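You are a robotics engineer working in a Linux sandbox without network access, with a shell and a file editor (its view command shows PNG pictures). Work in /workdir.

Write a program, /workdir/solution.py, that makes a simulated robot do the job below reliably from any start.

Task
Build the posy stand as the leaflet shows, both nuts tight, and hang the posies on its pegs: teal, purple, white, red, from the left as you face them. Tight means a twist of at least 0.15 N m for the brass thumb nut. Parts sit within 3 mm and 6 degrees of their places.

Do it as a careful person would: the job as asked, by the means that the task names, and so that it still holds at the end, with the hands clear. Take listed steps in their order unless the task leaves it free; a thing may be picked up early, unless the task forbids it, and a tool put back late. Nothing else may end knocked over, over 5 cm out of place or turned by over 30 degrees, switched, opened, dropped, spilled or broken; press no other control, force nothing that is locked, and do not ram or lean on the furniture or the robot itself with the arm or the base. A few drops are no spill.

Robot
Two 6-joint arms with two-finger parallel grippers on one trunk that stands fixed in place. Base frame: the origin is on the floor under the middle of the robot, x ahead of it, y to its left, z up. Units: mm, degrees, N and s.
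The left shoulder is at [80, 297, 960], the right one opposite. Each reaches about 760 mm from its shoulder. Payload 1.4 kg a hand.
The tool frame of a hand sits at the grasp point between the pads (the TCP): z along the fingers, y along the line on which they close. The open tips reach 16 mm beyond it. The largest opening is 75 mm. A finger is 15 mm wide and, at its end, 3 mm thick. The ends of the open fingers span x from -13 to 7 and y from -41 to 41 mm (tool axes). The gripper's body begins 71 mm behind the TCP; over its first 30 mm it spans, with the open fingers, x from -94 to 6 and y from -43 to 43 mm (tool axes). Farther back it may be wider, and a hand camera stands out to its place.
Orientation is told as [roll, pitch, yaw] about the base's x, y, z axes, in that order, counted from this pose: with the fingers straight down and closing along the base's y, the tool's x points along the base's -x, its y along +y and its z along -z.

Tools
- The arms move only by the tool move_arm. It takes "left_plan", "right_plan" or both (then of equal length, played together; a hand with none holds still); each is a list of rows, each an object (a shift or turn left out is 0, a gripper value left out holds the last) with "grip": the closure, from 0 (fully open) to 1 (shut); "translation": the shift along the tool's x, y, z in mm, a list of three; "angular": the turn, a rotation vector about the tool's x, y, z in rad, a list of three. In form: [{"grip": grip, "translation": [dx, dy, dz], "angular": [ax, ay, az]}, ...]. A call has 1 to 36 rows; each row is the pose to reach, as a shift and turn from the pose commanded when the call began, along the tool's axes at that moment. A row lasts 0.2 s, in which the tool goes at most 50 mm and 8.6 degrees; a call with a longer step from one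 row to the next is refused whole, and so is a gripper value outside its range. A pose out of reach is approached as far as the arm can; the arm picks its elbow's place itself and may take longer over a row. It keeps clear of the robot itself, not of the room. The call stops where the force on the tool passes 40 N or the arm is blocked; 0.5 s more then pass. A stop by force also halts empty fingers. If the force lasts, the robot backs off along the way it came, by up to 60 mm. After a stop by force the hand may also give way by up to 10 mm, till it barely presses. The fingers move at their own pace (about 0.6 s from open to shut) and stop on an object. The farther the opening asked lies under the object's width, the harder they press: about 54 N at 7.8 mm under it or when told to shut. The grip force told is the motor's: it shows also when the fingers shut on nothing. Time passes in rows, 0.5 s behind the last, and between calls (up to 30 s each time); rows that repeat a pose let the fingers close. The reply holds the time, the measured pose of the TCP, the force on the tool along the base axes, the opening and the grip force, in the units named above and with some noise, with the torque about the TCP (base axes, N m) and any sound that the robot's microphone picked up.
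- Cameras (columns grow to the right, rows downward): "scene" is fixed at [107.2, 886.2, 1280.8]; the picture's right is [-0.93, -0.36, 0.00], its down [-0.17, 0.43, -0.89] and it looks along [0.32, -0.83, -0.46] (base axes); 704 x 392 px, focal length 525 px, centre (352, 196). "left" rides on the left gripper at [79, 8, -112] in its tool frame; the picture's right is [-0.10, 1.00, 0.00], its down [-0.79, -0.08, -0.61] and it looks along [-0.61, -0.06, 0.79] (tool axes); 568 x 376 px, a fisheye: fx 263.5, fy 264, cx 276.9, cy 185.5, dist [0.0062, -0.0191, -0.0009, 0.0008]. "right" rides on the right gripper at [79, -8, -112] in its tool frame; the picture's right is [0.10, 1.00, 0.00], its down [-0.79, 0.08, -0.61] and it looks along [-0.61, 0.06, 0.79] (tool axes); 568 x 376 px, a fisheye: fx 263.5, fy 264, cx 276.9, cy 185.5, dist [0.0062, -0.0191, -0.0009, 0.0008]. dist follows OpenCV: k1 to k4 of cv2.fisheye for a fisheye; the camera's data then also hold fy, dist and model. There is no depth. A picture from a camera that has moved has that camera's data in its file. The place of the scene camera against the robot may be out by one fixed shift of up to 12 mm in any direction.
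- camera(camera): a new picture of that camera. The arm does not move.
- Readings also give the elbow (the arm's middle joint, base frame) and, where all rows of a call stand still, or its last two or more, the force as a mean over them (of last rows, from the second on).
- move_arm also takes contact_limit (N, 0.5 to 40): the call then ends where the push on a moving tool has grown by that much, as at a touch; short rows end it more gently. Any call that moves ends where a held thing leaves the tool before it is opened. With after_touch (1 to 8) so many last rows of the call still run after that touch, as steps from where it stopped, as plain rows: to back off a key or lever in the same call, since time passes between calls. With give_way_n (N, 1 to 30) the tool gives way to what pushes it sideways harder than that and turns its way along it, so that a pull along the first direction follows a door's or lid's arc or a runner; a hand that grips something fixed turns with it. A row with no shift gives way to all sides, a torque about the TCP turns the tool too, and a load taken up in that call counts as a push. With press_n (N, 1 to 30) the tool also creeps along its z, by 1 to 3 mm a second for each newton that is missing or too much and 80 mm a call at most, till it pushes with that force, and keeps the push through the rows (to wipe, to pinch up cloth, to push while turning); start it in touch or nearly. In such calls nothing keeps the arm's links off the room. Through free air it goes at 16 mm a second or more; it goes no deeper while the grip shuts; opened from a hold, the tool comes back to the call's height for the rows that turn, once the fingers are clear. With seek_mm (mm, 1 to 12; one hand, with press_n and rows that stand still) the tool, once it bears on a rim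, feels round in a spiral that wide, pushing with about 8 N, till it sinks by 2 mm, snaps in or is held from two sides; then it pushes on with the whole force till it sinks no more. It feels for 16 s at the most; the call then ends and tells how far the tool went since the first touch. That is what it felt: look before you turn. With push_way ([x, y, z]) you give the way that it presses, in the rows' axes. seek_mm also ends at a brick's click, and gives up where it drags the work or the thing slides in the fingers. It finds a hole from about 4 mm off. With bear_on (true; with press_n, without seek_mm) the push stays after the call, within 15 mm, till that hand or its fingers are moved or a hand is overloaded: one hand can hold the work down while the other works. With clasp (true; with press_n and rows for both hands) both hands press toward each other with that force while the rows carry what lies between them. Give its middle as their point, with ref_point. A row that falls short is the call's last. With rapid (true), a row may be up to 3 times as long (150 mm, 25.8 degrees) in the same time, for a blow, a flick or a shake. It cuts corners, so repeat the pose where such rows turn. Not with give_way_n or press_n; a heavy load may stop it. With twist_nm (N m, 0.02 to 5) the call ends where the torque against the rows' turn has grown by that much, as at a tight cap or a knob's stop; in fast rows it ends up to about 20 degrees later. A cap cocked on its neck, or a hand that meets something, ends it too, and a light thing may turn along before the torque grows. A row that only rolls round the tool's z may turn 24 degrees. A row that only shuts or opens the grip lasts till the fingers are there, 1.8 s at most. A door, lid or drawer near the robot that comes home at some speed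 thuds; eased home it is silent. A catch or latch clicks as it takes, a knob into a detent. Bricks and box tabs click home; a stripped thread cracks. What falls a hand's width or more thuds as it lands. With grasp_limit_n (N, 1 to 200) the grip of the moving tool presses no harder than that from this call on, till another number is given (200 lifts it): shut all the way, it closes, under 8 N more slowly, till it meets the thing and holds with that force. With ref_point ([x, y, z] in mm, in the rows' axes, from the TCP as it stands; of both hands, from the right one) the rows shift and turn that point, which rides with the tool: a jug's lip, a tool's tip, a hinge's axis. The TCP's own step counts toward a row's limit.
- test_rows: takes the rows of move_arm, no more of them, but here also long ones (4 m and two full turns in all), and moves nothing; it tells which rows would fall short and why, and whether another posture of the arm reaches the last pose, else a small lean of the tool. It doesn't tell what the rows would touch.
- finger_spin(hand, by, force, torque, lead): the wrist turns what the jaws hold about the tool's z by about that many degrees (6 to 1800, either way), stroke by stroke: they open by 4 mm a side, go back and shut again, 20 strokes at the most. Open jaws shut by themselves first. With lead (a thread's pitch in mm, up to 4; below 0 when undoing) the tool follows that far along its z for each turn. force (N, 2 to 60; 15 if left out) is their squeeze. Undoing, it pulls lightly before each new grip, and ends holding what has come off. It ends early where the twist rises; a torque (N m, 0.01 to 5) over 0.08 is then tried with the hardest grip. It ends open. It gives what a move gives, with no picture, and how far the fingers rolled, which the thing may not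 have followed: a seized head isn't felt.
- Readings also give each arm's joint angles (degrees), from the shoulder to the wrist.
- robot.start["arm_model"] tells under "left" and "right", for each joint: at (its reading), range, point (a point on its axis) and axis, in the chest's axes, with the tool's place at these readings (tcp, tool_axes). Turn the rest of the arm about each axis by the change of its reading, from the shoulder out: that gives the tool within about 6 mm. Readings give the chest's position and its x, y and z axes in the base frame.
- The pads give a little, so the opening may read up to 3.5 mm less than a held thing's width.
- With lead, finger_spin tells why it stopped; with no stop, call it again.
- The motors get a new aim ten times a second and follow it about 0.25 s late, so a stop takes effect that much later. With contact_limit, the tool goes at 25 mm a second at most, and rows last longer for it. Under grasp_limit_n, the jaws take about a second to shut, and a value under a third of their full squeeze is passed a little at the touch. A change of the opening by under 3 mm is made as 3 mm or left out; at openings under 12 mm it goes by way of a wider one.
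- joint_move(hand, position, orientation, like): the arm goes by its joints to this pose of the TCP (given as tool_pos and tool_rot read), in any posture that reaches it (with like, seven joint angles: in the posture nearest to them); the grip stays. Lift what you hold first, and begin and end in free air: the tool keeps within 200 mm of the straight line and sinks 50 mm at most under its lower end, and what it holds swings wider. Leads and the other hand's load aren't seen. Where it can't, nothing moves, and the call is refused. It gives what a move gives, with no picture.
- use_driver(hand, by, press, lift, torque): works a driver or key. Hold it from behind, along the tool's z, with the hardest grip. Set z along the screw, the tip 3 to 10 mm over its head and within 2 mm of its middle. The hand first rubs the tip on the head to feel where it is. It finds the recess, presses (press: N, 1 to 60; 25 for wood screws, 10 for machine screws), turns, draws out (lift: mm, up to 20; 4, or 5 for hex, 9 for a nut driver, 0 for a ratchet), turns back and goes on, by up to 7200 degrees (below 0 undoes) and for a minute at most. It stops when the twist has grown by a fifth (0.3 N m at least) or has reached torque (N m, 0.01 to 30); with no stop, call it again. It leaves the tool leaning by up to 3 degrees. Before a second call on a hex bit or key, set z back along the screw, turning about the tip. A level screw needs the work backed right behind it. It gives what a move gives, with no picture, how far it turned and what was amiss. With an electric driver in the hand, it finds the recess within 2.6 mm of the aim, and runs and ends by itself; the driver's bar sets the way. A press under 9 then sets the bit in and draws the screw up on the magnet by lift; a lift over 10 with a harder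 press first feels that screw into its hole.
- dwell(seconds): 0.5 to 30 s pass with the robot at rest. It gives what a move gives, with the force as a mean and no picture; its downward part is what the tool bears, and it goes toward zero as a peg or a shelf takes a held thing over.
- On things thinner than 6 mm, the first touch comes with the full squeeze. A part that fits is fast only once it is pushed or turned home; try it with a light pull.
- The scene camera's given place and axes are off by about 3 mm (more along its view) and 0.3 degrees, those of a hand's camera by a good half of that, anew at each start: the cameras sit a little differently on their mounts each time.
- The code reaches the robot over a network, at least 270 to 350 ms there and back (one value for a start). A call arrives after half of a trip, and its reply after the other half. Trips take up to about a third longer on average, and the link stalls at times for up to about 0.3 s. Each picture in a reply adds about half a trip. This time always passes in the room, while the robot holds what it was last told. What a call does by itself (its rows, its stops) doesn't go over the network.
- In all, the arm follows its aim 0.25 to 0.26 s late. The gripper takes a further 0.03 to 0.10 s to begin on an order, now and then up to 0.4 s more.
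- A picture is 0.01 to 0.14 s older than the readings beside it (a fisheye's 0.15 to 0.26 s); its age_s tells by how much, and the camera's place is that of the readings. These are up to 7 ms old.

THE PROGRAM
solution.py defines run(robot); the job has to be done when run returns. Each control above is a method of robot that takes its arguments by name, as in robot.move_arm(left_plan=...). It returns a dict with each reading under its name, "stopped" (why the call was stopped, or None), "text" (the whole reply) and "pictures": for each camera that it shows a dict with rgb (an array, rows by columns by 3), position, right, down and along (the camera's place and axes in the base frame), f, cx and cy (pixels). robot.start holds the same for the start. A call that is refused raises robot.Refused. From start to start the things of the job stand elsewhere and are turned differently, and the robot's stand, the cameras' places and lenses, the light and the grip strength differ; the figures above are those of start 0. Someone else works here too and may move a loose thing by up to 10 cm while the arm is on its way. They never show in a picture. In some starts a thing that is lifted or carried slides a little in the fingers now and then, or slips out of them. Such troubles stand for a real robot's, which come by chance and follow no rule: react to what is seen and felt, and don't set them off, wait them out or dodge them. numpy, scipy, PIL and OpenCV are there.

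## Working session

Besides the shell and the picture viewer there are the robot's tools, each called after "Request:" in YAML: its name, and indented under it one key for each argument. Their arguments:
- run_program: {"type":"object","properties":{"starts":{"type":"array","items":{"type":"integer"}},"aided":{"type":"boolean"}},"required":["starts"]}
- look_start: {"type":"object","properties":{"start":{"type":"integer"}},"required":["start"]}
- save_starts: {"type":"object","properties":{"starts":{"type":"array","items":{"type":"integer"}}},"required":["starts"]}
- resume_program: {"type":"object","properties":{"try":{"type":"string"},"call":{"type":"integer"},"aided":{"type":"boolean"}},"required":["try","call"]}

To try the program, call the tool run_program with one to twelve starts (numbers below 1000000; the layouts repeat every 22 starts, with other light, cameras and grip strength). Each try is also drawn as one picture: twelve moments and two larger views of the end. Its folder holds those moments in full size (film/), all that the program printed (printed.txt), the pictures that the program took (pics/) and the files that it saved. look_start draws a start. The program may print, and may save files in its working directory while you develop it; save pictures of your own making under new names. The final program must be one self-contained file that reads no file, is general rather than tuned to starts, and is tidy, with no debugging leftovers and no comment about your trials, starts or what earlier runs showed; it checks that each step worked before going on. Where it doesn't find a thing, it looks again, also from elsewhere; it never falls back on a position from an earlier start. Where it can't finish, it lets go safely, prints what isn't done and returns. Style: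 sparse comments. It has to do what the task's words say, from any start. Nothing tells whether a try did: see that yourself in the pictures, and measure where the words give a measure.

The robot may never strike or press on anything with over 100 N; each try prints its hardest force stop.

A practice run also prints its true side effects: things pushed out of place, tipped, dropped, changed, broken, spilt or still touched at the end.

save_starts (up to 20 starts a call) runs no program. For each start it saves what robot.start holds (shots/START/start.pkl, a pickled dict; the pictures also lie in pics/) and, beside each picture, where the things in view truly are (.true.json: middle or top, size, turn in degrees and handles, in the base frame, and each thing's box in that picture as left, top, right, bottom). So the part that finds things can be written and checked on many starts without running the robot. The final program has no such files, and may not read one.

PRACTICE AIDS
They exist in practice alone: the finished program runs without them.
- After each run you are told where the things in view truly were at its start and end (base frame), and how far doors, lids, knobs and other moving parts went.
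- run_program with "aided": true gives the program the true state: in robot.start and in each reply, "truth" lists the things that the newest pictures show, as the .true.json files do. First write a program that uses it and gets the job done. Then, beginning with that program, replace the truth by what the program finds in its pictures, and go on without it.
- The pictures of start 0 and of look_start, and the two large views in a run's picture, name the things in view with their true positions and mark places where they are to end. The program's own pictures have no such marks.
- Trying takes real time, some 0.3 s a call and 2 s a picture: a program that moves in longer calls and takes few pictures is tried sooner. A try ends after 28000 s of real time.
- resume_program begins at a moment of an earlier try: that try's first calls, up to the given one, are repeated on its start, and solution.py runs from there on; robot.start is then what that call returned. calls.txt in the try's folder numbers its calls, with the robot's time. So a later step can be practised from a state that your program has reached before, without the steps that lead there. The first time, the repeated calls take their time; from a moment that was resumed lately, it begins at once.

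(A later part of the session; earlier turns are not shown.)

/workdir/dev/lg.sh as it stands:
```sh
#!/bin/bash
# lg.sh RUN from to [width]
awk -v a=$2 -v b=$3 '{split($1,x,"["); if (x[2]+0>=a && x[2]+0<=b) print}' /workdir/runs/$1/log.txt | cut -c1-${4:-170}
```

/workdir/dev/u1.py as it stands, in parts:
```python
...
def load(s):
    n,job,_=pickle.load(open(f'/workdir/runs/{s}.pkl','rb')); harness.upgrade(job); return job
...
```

Request:
run_program:
  starts: [300,301,302,303,304,305,306,307,309,313,318,320]
  aided: true

```text
start 300: the program ran to its end; ended at 2474 s after 812 calls; force stops 0; side effects: none; picture: runs/057_start300/film.png
truly, at the start (base frame, mm): stand base middle [544.0, 55.0, 753.0], turned 104.0 degrees; square post middle [511.0, 256.0, 751.0], turned -88.0 degrees; square post middle [552.0, 358.0, 751.0], turned -76.0 degrees; peg rail middle [381.0, 26.0, 751.0], turned -76.0 degrees; teal posy middle [496.0, -247.0, 751.0], turned -80.0 degrees; purple posy middle [241.0, -280.0, 751.0], turned -92.0 degrees; white posy middle [282.0, -190.0, 751.0], turned -87.0 degrees; red posy middle [454.0, -170.0, 751.0], turned -90.0 degrees; brass thumb nut middle [205.0, 136.0, 747.0], turned -51.0 degrees; brass thumb nut middle [208.0, -66.0, 747.0], turned -57.0 degrees
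truly, at the end (base frame, mm): stand base middle [455.0, 54.0, 753.0], turned -89.0 degrees; square post middle [451.0, 189.0, 860.0], turned -1.0 degrees; square post middle [458.0, -81.0, 860.0], turned -1.0 degrees; peg rail middle [437.0, 54.0, 952.0], turned -88.0 degrees; teal posy middle [425.0, 144.0, 894.0], turned -88.0 degrees; purple posy middle [430.0, 84.0, 893.0], turned -90.0 degrees; white posy middle [428.0, 24.0, 894.0], turned -89.0 degrees; red posy middle [431.0, -36.0, 893.0], turned -90.0 degrees; brass thumb nut middle [451.0, 189.0, 970.0], turned -106.0 degrees; brass thumb nut middle [458.0, -81.0, 970.0], turned -179.0 degrees; teal succulent middle [550.0, 517.0, 765.0], turned -117.0 degrees; drilled board middle [550.0, 555.0, 749.0], turned -90.0 degrees
[697 2124] SETBACK in pick : the white slipped out
[811 2467] DONE
[812 2474] END cpu 142

start 301: the program ran to its end; ended at 2269 s after 756 calls; force stops 0; side effects: none; picture: runs/057_start301/film.png
truly, at the start (base frame, mm): stand base middle [554.0, 114.0, 753.0], turned 97.0 degrees; square post middle [519.0, 317.0, 751.0], turned -91.0 degrees; square post middle [594.0, 374.0, 751.0], turned -85.0 degrees; peg rail middle [434.0, 121.0, 751.0], turned -87.0 degrees; teal posy middle [524.0, -215.0, 751.0], turned -77.0 degrees; purple posy middle [302.0, -210.0, 751.0], turned -104.0 degrees; white posy middle [328.0, -111.0, 751.0], turned -105.0 degrees; red posy middle [552.0, -121.0, 751.0], turned -92.0 degrees; brass thumb nut middle [302.0, 39.0, 747.0], turned -51.0 degrees; brass thumb nut middle [226.0, -88.0, 747.0], turned 7.0 degrees; red berry cluster middle [522.0, 567.0, 766.0], turned 169.0 degrees
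truly, at the end (base frame, mm): stand base middle [467.0, 115.0, 753.0], turned -68.0 degrees; square post middle [416.0, 240.0, 861.0], turned 110.0 degrees; square post middle [517.0, -10.0, 861.0], turned 110.0 degrees; peg rail middle [450.0, 108.0, 952.0], turned -68.0 degrees; teal posy middle [407.0, 188.0, 894.0], turned -68.0 degrees; purple posy middle [432.0, 133.0, 893.0], turned -68.0 degrees; white posy middle [455.0, 78.0, 893.0], turned -69.0 degrees; red posy middle [475.0, 21.0, 894.0], turned -69.0 degrees; brass thumb nut middle [416.0, 240.0, 970.0], turned 46.0 degrees; brass thumb nut middle [517.0, -10.0, 970.0], turned 94.0 degrees; red berry cluster middle [522.0, 567.0, 766.0], turned 169.0 degrees; cream rose middle [522.0, 643.0, 766.0], turned 132.0 degrees; teal succulent middle [600.0, 567.0, 765.0], turned -117.0 degrees
[88 254] SETBACK in put_down : the post slipped out
[755 2263] DONE
[756 2269] END cpu 124

start 302: the program ran to its end; ended at 1017 s after 348 calls; force stops 0; side effects: none; picture: runs/057_start302/film.png
truly, at the start (base frame, mm): stand base middle [605.0, 49.0, 753.0], turned -86.0 degrees; square post middle [533.0, 255.0, 751.0], turned -90.0 degrees; square post middle [597.0, 346.0, 751.0], turned -80.0 degrees; peg rail middle [417.0, 49.0, 751.0], turned -97.0 degrees; teal posy middle [552.0, -255.0, 751.0], turned -107.0 degrees; purple posy middle [359.0, -269.0, 751.0], turned -76.0 degrees; white posy middle [356.0, -164.0, 751.0], turned -81.0 degrees; red posy middle [514.0, -167.0, 751.0], turned -90.0 degrees; brass thumb nut middle [329.0, 39.0, 747.0], turned -133.0 degrees; brass thumb nut middle [334.0, -10.0, 747.0], turned 83.0 degrees
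truly, at the end (base frame, mm): stand base middle [512.0, 115.0, 753.0], turned -123.0 degrees; square post middle [439.0, 1.0, 860.0], turned -123.0 degrees; square post middle [585.0, 229.0, 860.0], turned -123.0 degrees; peg rail middle [340.0, 236.0, 751.0], turned -94.0 degrees; teal posy middle [552.0, -255.0, 751.0], turned -107.0 degrees; purple posy middle [359.0, -269.0, 751.0], turned -76.0 degrees; white posy middle [356.0, -164.0, 751.0], turned -81.0 degrees; red posy middle [514.0, -167.0, 751.0], turned -90.0 degrees; brass thumb nut middle [329.0, 39.0, 747.0], turned -133.0 degrees; brass thumb nut middle [334.0, -10.0, 747.0], turned 83.0 degrees; red berry cluster middle [572.0, 517.0, 766.0], turned 169.0 degrees; cream rose middle [572.0, 593.0, 766.0], turned 132.0 degrees
[148 416] SETBACK in drag : stopped in row 24 (right hand): the held thing left the tool; the commanded pose is now the measured one
[163 443] SETBACK in expect : the post isn't in its place
[186 515] SETBACK in inspect : the base isn't where it was
[249 695] SETBACK in inspect : the base isn't where it was
[347 1009] FAILED can't find the post ["the rail isn't on the stand", "the post isn't on the stand", "the teal isn't on the stand", "the purple isn't on the stand", "the white isn't on the stand", "the red isn't on the stand", "the nut isn't on the stand", "the nut isn't on the stand", "a nut isn't tight", "a nut isn't tight"]
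[348 1016] END cpu 179

start 303: the program ran to its end; ended at 2347 s after 785 calls; force stops 0; side effects: none; picture: runs/057_start303/film.png
truly, at the start (base frame, mm): stand base middle [667.0, 61.0, 753.0], turned 86.0 degrees; square post middle [578.0, 270.0, 751.0], turned -86.0 degrees; square post middle [620.0, 362.0, 751.0], turned -98.0 degrees; peg rail middle [540.0, 32.0, 751.0], turned -94.0 degrees; teal posy middle [546.0, -245.0, 751.0], turned -86.0 degrees; purple posy middle [360.0, -237.0, 751.0], turned -87.0 degrees; white posy middle [336.0, -115.0, 751.0], turned -83.0 degrees; red posy middle [564.0, -168.0, 751.0], turned -87.0 degrees; brass thumb nut middle [404.0, 175.0, 747.0], turned -145.0 degrees; brass thumb nut middle [363.0, 31.0, 747.0], turned 77.0 degrees; red berry cluster middle [572.0, 517.0, 766.0], turned 169.0 degrees; cream rose middle [572.0, 593.0, 766.0], turned 132.0 degrees
truly, at the end (base frame, mm): stand base middle [469.0, 88.0, 753.0], turned -77.0 degrees; square post middle [440.0, 219.0, 860.0], turned 100.0 degrees; square post middle [499.0, -44.0, 860.0], turned 100.0 degrees; peg rail middle [453.0, 83.0, 952.0], turned -77.0 degrees; teal posy middle [425.0, 169.0, 893.0], turned -76.0 degrees; purple posy middle [436.0, 110.0, 894.0], turned -78.0 degrees; white posy middle [450.0, 51.0, 894.0], turned -78.0 degrees; red posy middle [464.0, -7.0, 893.0], turned -77.0 degrees; brass thumb nut middle [440.0, 219.0, 970.0], turned -158.0 degrees; brass thumb nut middle [499.0, -44.0, 970.0], turned 81.0 degrees; red berry cluster middle [572.0, 517.0, 766.0], turned 169.0 degrees; cream rose middle [572.0, 593.0, 766.0], turned 132.0 degrees
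[124 335] SETBACK in press_home : the post sticks on its way home
[783 2337] DONE
[785 2347] END cpu 114

start 304: the program ran to its end; ended at 2200 s after 735 calls; force stops 0; side effects: none; picture: runs/057_start304/film.png
truly, at the start (base frame, mm): stand base middle [579.0, 115.0, 753.0], turned -111.0 degrees; square post middle [581.0, 317.0, 751.0], turned -90.0 degrees; square post middle [526.0, 370.0, 751.0], turned -94.0 degrees; peg rail middle [398.0, 78.0, 751.0], turned -100.0 degrees; teal posy middle [562.0, -209.0, 751.0], turned -73.0 degrees; purple posy middle [325.0, -199.0, 751.0], turned -104.0 degrees; white posy middle [334.0, -120.0, 751.0], turned -90.0 degrees; red posy middle [538.0, -107.0, 751.0], turned -81.0 degrees; brass thumb nut middle [257.0, 176.0, 747.0], turned -73.0 degrees; brass thumb nut middle [258.0, -19.0, 747.0], turned 124.0 degrees; red berry cluster middle [522.0, 567.0, 766.0], turned 169.0 degrees
truly, at the end (base frame, mm): stand base middle [473.0, 97.0, 753.0], turned -91.0 degrees; square post middle [474.0, 232.0, 860.0], turned -93.0 degrees; square post middle [471.0, -38.0, 860.0], turned -93.0 degrees; peg rail middle [455.0, 97.0, 952.0], turned -91.0 degrees; teal posy middle [453.0, 187.0, 892.0], turned -92.0 degrees; purple posy middle [447.0, 128.0, 893.0], turned -91.0 degrees; white posy middle [444.0, 68.0, 894.0], turned -92.0 degrees; red posy middle [444.0, 7.0, 894.0], turned -92.0 degrees; brass thumb nut middle [474.0, 232.0, 970.0], turned 10.0 degrees; brass thumb nut middle [471.0, -37.0, 970.0], turned 4.0 degrees; red berry cluster middle [522.0, 567.0, 766.0], turned 169.0 degrees; cream rose middle [522.0, 643.0, 766.0], turned 132.0 degrees; teal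 succulent middle [600.0, 567.0, 765.0], turned -117.0 degrees
[620 1858] SETBACK in confirm : the white isn't where it was
[734 2192] DONE
[735 2200] END cpu 119

start 305: the program ran to its end; ended at 2167 s after 715 calls; force stops 0; side effects: none; picture: runs/057_start305/film.png
truly, at the start (base frame, mm): stand base middle [584.0, 104.0, 753.0], turned -68.0 degrees; square post middle [559.0, 309.0, 751.0], turned -88.0 degrees; square post middle [532.0, 407.0, 751.0], turned -70.0 degrees; peg rail middle [390.0, 84.0, 751.0], turned -97.0 degrees; teal posy middle [617.0, -196.0, 751.0], turned -97.0 degrees; purple posy middle [383.0, -218.0, 751.0], turned -73.0 degrees; white posy middle [315.0, -125.0, 751.0], turned -95.0 degrees; red posy middle [569.0, -116.0, 751.0], turned -91.0 degrees; brass thumb nut middle [280.0, 180.0, 747.0], turned 57.0 degrees; brass thumb nut middle [239.0, -44.0, 747.0], turned 54.0 degrees; red berry cluster middle [522.0, 567.0, 766.0], turned 169.0 degrees
truly, at the end (base frame, mm): stand base middle [468.0, 113.0, 753.0], turned -92.0 degrees; square post middle [473.0, 248.0, 860.0], turned 175.0 degrees; square post middle [462.0, -22.0, 860.0], turned 175.0 degrees; peg rail middle [450.0, 113.0, 952.0], turned -92.0 degrees; teal posy middle [443.0, 203.0, 894.0], turned -92.0 degrees; purple posy middle [442.0, 143.0, 894.0], turned -93.0 degrees; white posy middle [438.0, 83.0, 894.0], turned -92.0 degrees; red posy middle [437.0, 24.0, 894.0], turned -91.0 degrees; brass thumb nut middle [473.0, 248.0, 970.0], turned -44.0 degrees; brass thumb nut middle [462.0, -22.0, 970.0], turned -83.0 degrees; red berry cluster middle [522.0, 567.0, 766.0], turned 169.0 degrees; cream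 rose middle [522.0, 643.0, 766.0], turned 132.0 degrees; teal succulent middle [600.0, 567.0, 765.0], turned -117.0 degrees
[714 2161] DONE
[715 2167] END cpu 120

start 306: the program ran to its end; ended at 953 s after 294 calls; force stops 0; side effects: none; picture: runs/057_start306/film.png
truly, at the start (base frame, mm): stand base middle [558.0, 1.0, 753.0], turned -94.0 degrees; square post middle [536.0, 207.0, 751.0], turned -83.0 degrees; square post middle [441.0, 315.0, 751.0], turned -116.0 degrees; peg rail middle [385.0, -1.0, 751.0], turned -79.0 degrees; teal posy middle [449.0, -300.0, 751.0], turned -81.0 degrees; purple posy middle [238.0, -306.0, 751.0], turned -102.0 degrees; white posy middle [280.0, -215.0, 751.0], turned -86.0 degrees; red posy middle [464.0, -212.0, 751.0], turned -92.0 degrees; brass thumb nut middle [285.0, -20.0, 747.0], turned 148.0 degrees; brass thumb nut middle [246.0, -117.0, 747.0], turned 9.0 degrees
truly, at the end (base frame, mm): stand base middle [471.0, 75.0, 753.0], turned -90.0 degrees; square post middle [471.0, 209.0, 860.0], turned -90.0 degrees; square post middle [472.0, -60.0, 860.0], turned -88.0 degrees; peg rail middle [320.0, 150.0, 751.0], turned -83.0 degrees; teal posy middle [449.0, -300.0, 751.0], turned -81.0 degrees; purple posy middle [238.0, -306.0, 751.0], turned -102.0 degrees; white posy middle [280.0, -215.0, 751.0], turned -86.0 degrees; red posy middle [464.0, -212.0, 751.0], turned -92.0 degrees; brass thumb nut middle [285.0, -20.0, 747.0], turned 148.0 degrees; brass thumb nut middle [246.0, -117.0, 747.0], turned 9.0 degrees; red berry cluster middle [472.0, 467.0, 766.0], turned 169.0 degrees; cream rose middle [472.0, 543.0, 766.0], turned 132.0 degrees; teal succulent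 middle [550.0, 467.0, 765.0], turned -117.0 degrees; cream rose middle [550.0, 543.0, 766.0], turned -154.0 degrees; drilled board middle [550.0, 505.0, 749.0], turned -90.0 degrees
[193 578] SETBACK in confirm : the rail isn't where it was
[274 879] SETBACK in fit_rail : can't get a good hold on the rail
[277 888] SETBACK in fit_rail : can't get a good hold on the rail
[285 916] SETBACK in fit_rail : can't get a good hold on the rail
[289 934] SETBACK in fit_rail : can't get a good hold on the rail
[292 940] SETBACK in fit_rail : can't get a good hold on the rail
[292 940] FAILED dev limit ["the rail isn't on the stand", "the teal isn't on the stand", "the purple isn't on the stand", "the white isn't on the stand", "the red isn't on the stand", "the nut isn't on the stand", "the nut isn't on the stand", "a nut isn't tight", "a nut isn't tight"]
[294 953] END cpu 161

start 307: the program ran to its end; ended at 2353 s after 772 calls; force stops 0; side effects: none; picture: runs/057_start307/film.png
truly, at the start (base frame, mm): stand base middle [591.0, 84.0, 753.0], turned -55.0 degrees; square post middle [588.0, 310.0, 751.0], turned -92.0 degrees; square post middle [460.0, 379.0, 751.0], turned -104.0 degrees; peg rail middle [387.0, 172.0, 751.0], turned -94.0 degrees; teal posy middle [573.0, -204.0, 751.0], turned -101.0 degrees; purple posy middle [369.0, -205.0, 751.0], turned -73.0 degrees; white posy middle [309.0, -53.0, 751.0], turned -71.0 degrees; red posy middle [504.0, -120.0, 751.0], turned -90.0 degrees; brass thumb nut middle [241.0, 195.0, 747.0], turned 68.0 degrees; brass thumb nut middle [277.0, 77.0, 747.0], turned -71.0 degrees
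truly, at the end (base frame, mm): stand base middle [464.0, 78.0, 753.0], turned -79.0 degrees; square post middle [438.0, 210.0, 861.0], turned -171.0 degrees; square post middle [490.0, -54.0, 861.0], turned -171.0 degrees; peg rail middle [447.0, 75.0, 952.0], turned -79.0 degrees; teal posy middle [420.0, 161.0, 894.0], turned -79.0 degrees; purple posy middle [435.0, 103.0, 893.0], turned -79.0 degrees; white posy middle [451.0, 45.0, 892.0], turned -78.0 degrees; red posy middle [454.0, -15.0, 894.0], turned -77.0 degrees; brass thumb nut middle [438.0, 210.0, 970.0], turned 121.0 degrees; brass thumb nut middle [490.0, -54.0, 970.0], turned -175.0 degrees; red berry cluster middle [522.0, 567.0, 766.0], turned 169.0 degrees
[212 611] SETBACK in confirm : the rail isn't where it was
[770 2341] DONE
[772 2353] END cpu 176

start 309: the program ran to its end; ended at 2665 s after 1095 calls; force stops 0; side effects: none; picture: runs/057_start309/film.png
truly, at the start (base frame, mm): stand base middle [490.0, -48.0, 753.0], turned -78.0 degrees; square post middle [444.0, 153.0, 751.0], turned -86.0 degrees; square post middle [541.0, 263.0, 751.0], turned -70.0 degrees; peg rail middle [315.0, -35.0, 751.0], turned -88.0 degrees; teal posy middle [469.0, -340.0, 751.0], turned -86.0 degrees; purple posy middle [292.0, -374.0, 751.0], turned -100.0 degrees; white posy middle [288.0, -268.0, 751.0], turned -86.0 degrees; red posy middle [508.0, -263.0, 751.0], turned -83.0 degrees; brass thumb nut middle [252.0, -126.0, 747.0], turned -176.0 degrees; brass thumb nut middle [184.0, -80.0, 747.0], turned -174.0 degrees
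truly, at the end (base frame, mm): stand base middle [453.0, 29.0, 753.0], turned -89.0 degrees; square post middle [455.0, -106.0, 860.0], turned 178.0 degrees; square post middle [451.0, 163.0, 861.0], turned 178.0 degrees; peg rail middle [436.0, 29.0, 952.0], turned -89.0 degrees; teal posy middle [424.0, 119.0, 894.0], turned -89.0 degrees; purple posy middle [430.0, 59.0, 893.0], turned -89.0 degrees; white posy middle [430.0, -1.0, 893.0], turned -90.0 degrees; red posy middle [440.0, -61.0, 891.0], turned -89.0 degrees; brass thumb nut middle [455.0, -106.0, 970.0], turned 57.0 degrees; brass thumb nut middle [451.0, 163.0, 970.0], turned -26.0 degrees; drilled board middle [550.0, 455.0, 749.0], turned -90.0 degrees; pine cone middle [628.0, 493.0, 770.0], turned -80.0 degrees
[517 886] SETBACK in insert : the rail won't go into its place
[1094 2656] DONE
[1095 2665] END cpu 219

start 313: the program ran to its end; ended at 2082 s after 689 calls; force stops 0; side effects: none; picture: runs/057_start313/film.png
truly, at the start (base frame, mm): stand base middle [463.0, -5.0, 753.0], turned -85.0 degrees; square post middle [546.0, 209.0, 751.0], turned -92.0 degrees; square post middle [412.0, 290.0, 751.0], turned -85.0 degrees; peg rail middle [319.0, 58.0, 751.0], turned -100.0 degrees; teal posy middle [454.0, -310.0, 751.0], turned -102.0 degrees; purple posy middle [235.0, -329.0, 751.0], turned -82.0 degrees; white posy middle [276.0, -236.0, 751.0], turned -75.0 degrees; red posy middle [454.0, -220.0, 751.0], turned -90.0 degrees; brass thumb nut middle [227.0, 91.0, 747.0], turned -163.0 degrees; brass thumb nut middle [301.0, -138.0, 747.0], turned -38.0 degrees; posy stand leaflet middle [658.0, -71.0, 873.0], turned -88.0 degrees; red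 berry cluster middle [472.0, 467.0, 766.0], turned 169.0 degrees
truly, at the end (base frame, mm): stand base middle [461.0, -5.0, 753.0], turned -86.0 degrees; square post middle [452.0, 130.0, 860.0], turned -179.0 degrees; square post middle [470.0, -139.0, 861.0], turned -89.0 degrees; peg rail middle [444.0, -5.0, 952.0], turned -86.0 degrees; teal posy middle [434.0, 85.0, 892.0], turned -85.0 degrees; purple posy middle [431.0, 24.0, 894.0], turned -86.0 degrees; white posy middle [436.0, -36.0, 894.0], turned -86.0 degrees; red posy middle [452.0, -95.0, 891.0], turned -82.0 degrees; brass thumb nut middle [452.0, 130.0, 970.0], turned -98.0 degrees; brass thumb nut middle [470.0, -139.0, 970.0], turned -169.0 degrees; red berry cluster middle [472.0, 467.0, 766.0], turned 169.0 degrees; cream rose middle [472.0, 543.0, 766.0], turned 132.0 degrees; teal succulent middle [550.0, 467.0, 765.0], turned -117.0 degrees; cream rose middle [550.0, 543.0, 766.0], turned -154.0 degrees; drilled board middle [550.0, 505.0, 749.0], turned -90.0 degrees
[688 2075] DONE
[689 2082] END cpu 127

start 318: the program ran to its end; ended at 2518 s after 851 calls; force stops 0; side effects: none; picture: runs/057_start318/film.png
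truly, at the start (base frame, mm): stand base middle [660.0, 166.0, 753.0], turned 97.0 degrees; square post middle [576.0, 365.0, 751.0], turned -94.0 degrees; square post middle [578.0, 456.0, 751.0], turned -72.0 degrees; peg rail middle [509.0, 130.0, 751.0], turned -76.0 degrees; teal posy middle [552.0, -176.0, 751.0], turned -85.0 degrees; purple posy middle [350.0, -178.0, 751.0], turned -82.0 degrees; white posy middle [339.0, -66.0, 751.0], turned -122.0 degrees; red posy middle [530.0, -95.0, 751.0], turned -86.0 degrees; brass thumb nut middle [403.0, 142.0, 747.0], turned 149.0 degrees; brass thumb nut middle [400.0, 77.0, 747.0], turned -81.0 degrees
truly, at the end (base frame, mm): stand base middle [477.0, 80.0, 753.0], turned -90.0 degrees; square post middle [478.0, 215.0, 860.0], turned 87.0 degrees; square post middle [477.0, -55.0, 860.0], turned 87.0 degrees; peg rail middle [460.0, 81.0, 952.0], turned -90.0 degrees; teal posy middle [452.0, 171.0, 893.0], turned -91.0 degrees; purple posy middle [450.0, 111.0, 894.0], turned -89.0 degrees; white posy middle [455.0, 51.0, 893.0], turned -89.0 degrees; red posy middle [455.0, -9.0, 893.0], turned -90.0 degrees; brass thumb nut middle [477.0, -55.0, 970.0], turned 66.0 degrees; brass thumb nut middle [478.0, 215.0, 970.0], turned 122.0 degrees; red berry cluster middle [572.0, 617.0, 766.0], turned 169.0 degrees
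[84 236] SETBACK in confirm : the post isn't where it was
[616 1859] SETBACK in confirm : the teal isn't where it was
[850 2511] DONE
[851 2518] END cpu 154

start 320: the program ran to its end; ended at 2306 s after 782 calls; force stops 0; side effects: none; picture: runs/057_start320/film.png
truly, at the start (base frame, mm): stand base middle [470.0, 95.0, 753.0], turned -99.0 degrees; square post middle [528.0, 312.0, 751.0], turned -93.0 degrees; square post middle [517.0, 411.0, 751.0], turned -71.0 degrees; peg rail middle [317.0, 127.0, 751.0], turned -82.0 degrees; teal posy middle [479.0, -207.0, 751.0], turned -105.0 degrees; purple posy middle [242.0, -205.0, 751.0], turned -74.0 degrees; white posy middle [299.0, -81.0, 751.0], turned -93.0 degrees; red posy middle [458.0, -115.0, 751.0], turned -92.0 degrees; brass thumb nut middle [236.0, 8.0, 747.0], turned -171.0 degrees; brass thumb nut middle [191.0, 56.0, 747.0], turned 111.0 degrees; red berry cluster middle [472.0, 567.0, 766.0], turned 169.0 degrees; teal succulent middle [550.0, 567.0, 765.0], turned -117.0 degrees
truly, at the end (base frame, mm): stand base middle [460.0, 87.0, 753.0], turned -93.0 degrees; square post middle [467.0, 222.0, 860.0], turned -96.0 degrees; square post middle [453.0, -47.0, 860.0], turned -95.0 degrees; peg rail middle [443.0, 89.0, 952.0], turned -93.0 degrees; teal posy middle [436.0, 180.0, 894.0], turned -92.0 degrees; purple posy middle [437.0, 119.0, 893.0], turned -92.0 degrees; white posy middle [430.0, 60.0, 894.0], turned -93.0 degrees; red posy middle [432.0, 0.0, 893.0], turned -92.0 degrees; brass thumb nut middle [453.0, -47.0, 970.0], turned 106.0 degrees; brass thumb nut middle [467.0, 222.0, 970.0], turned 50.0 degrees; red berry cluster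 middle [472.0, 567.0, 766.0], turned 169.0 degrees; cream rose middle [472.0, 643.0, 766.0], turned 132.0 degrees; teal succulent middle [550.0, 567.0, 765.0], turned -117.0 degrees; drilled board middle [550.0, 605.0, 749.0], turned -90.0 degrees
[781 2298] DONE
[782 2305] END cpu 149
```

```bash
cd /workdir/dev; ./lg.sh 057_start302 136 190 170 | grep -v "play\|> inspect" | head -50;  ./lg.sh 057_start302 140 150 170 | grep play; python3 - <<'E'
import json,glob
for n in (141,151,154,157,160,163,166):
    try: print(n,[(t['name'][-4:],t['centre'],t['yaw'],t['tilt']) for t in json.load(open(f'/workdir/runs/057_start302/looks/{n}.json')) if 'square' in t['name'] or 'stand base' in t['name']])
    except Exception as e: pass
E
```

```text
[136 374] look left base+0.87/0.48 rail+1.00/1.00 post+1.00/1.00 post+1.00/1.00 0.3s
[140 382] > free_up rail
[140 382] > gets_hemmed_in teal
[140 382] > gets_hemmed_in purple
[140 382] > gets_hemmed_in white
[140 382] > gets_hemmed_in red
[140 382] > gets_hemmed_in nut
[140 382] > gets_hemmed_in nut
[140 382] > drag right post
[144 401] look right base+0.98/0.93 post+0.89/0.86 post+0.99/0.80 teal+1.00/1.00 0.3s
[148 416] STOPPED stopped in row 24 (right hand): the held thing left the tool; the commanded pose is now the measured one
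[148 416] SETBACK in drag : stopped in row 24 (right hand): the held thing left the tool; the commanded pose is now the measured one
[148 416] > review
[148 416] > expect post post
[151 420] look right post+0.84/0.72 0.3s
[154 425] look right post!0.19/0.16 post+0.86/0.71 0.4s
[157 432] look right post!0.44/0.12 0.3s
[160 436] look right post!0.47/0.05 0.3s
[163 443] look right base+0.80/0.50 post+1.00/1.00 0.3s
[163 443] SETBACK in expect : the post isn't in its place
[163 443] > review
[163 443] > expect post
[167 457] look left base+1.00/1.00 post+0.99/0.95 1.8s
[171 470] look right base+0.66/0.31 teal+0.98/0.92 red+0.89/0.78 5.0s
[174 479] look right base!0.15/0.05 post!0.50/0.43 teal+0.97/0.91 red+0.89/0.76 4.4s
[177 488] look right base!0.19/0.08 post!0.62/0.50 teal+0.93/0.83 purple+1.00/1.00 white+0.98/0.96 red+0.86/0.79 3.6s
[180 496] look right teal+0.95/0.94 red+0.93/0.88 2.2s
[183 503] look right base!0.11/0.04 purple+0.98/0.96 white+0.91/0.82 4.0s
[186 515] SETBACK in inspect : the base isn't where it was
[190 529] look left rail+0.96/0.85 red+0.68/0.76 nut+0.77/0.61 nut+0.91/0.85 2.8s
[140 382]   play left 7 [360.2 222.6 806.7   0.5   0.2 -96.1] lag [ 0.   -0.02 -0.46  0.25  0.08 -0.12] F [-0.2, -0.3, -0.1] T 0.01 w 34.2
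[141 392]   play left 34 [ 270.9  390.1 1010.2    0.1   -9.9   19.8] lag [ 0.17 -0.28  0.15 -0.02 -0.09 -0.07] F [0.3, 0.2, 0.2] T -0.06 w 34.2
[142 393]   play right 2 [ 268.7 -390.  1009.1   -0.1   -9.9  -20. ] lag [ 0.1  -0.08  0.02 -0.07 -0.04  0.14] F [0.1, 0.1, 0.2] T -0.02 w 49.7
[143 401]   play right 34 [ 545.6 -112.7  859.1   -0.1  -69.3    1.9] lag [-0.06  0.27  0.22 -0.34  0.28  0.07] F [-0.5, -0.7, 0.2] T 0.0 w 49.7
[145 405]   play right 13 [ 563.6 -112.4  849.2    1.3  -68.7    0.6] lag [-0.01  0.06  0.04 -0.24 -0.05 -0.18] F [-0.3, -1.4, -0.4] T 0.01 w 49.7
[146 409]   play right 15 [ 595.5 -111.5  836.     0.6  -68.5    1.3] lag [-0.06  0.08 -0.01 -0.44  0.07 -0.05] F [-0.1, -0.8, -0.3] T -0.01 w 49.7
[147 411]   play right 2 [ 596.3 -111.4  837.     0.7  -68.7    1.1] lag [-0.08  0.08  0.1  -0.34  0.2  -0.08] F [-0.6, -0.1, -0.6] T 0.02 w 21.2
[148 416]   play right 35 [483.4 -95.6 832.6  -1.2 -68.2   3.5] lag [0. 0. 0. 0. 0. 0.] F [2.1, 1.7, -1.5] T -0.01 w 0.0
[149 417]   play right 2 [483.4 -96.1 832.1  -1.4 -68.1   3.5] lag [ 0.04 -0.02  0.02 -0.13  0.04 -0.04] F [0.6, -0.1, -0.1] T -0.02 w 0.0
[150 420]   play right 11 [ 545.2 -120.9  898.9    6.7  -69.5   14.6] lag [-0.88 -0.89 -0.54 -2.   -2.08 -0.42] F [-0.7, 3.0, -2.6] T 0.0 w 0.0
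151 [('base', [572.0, 34.0, 754.0], -97.0, 1), ('post', [564.0, -107.0, 862.0], -97.0, 5), ('post', [590.0, 168.0, 861.0], -97.0, 1)]
154 [('base', [572.0, 34.0, 753.0], -97.0, 0), ('post', [560.0, -105.0, 862.0], -97.0, 3), ('post', [587.0, 168.0, 860.0], -97.0, 0)]
157 [('base', [572.0, 34.0, 753.0], -97.0, 0), ('post', [556.0, -101.0, 860.0], -96.0, 0), ('post', [587.0, 168.0, 860.0], -97.0, 0)]
160 [('base', [572.0, 34.0, 753.0], -97.0, 0), ('post', [556.0, -101.0, 860.0], -96.0, 0), ('post', [587.0, 168.0, 860.0], -97.0, 0)]
163 [('base', [576.0, 52.0, 753.0], -95.0, 0), ('post', [566.0, -74.0, 861.0], -95.0, 5), ('post', [588.0, 187.0, 860.0], -95.0, 0)]
```

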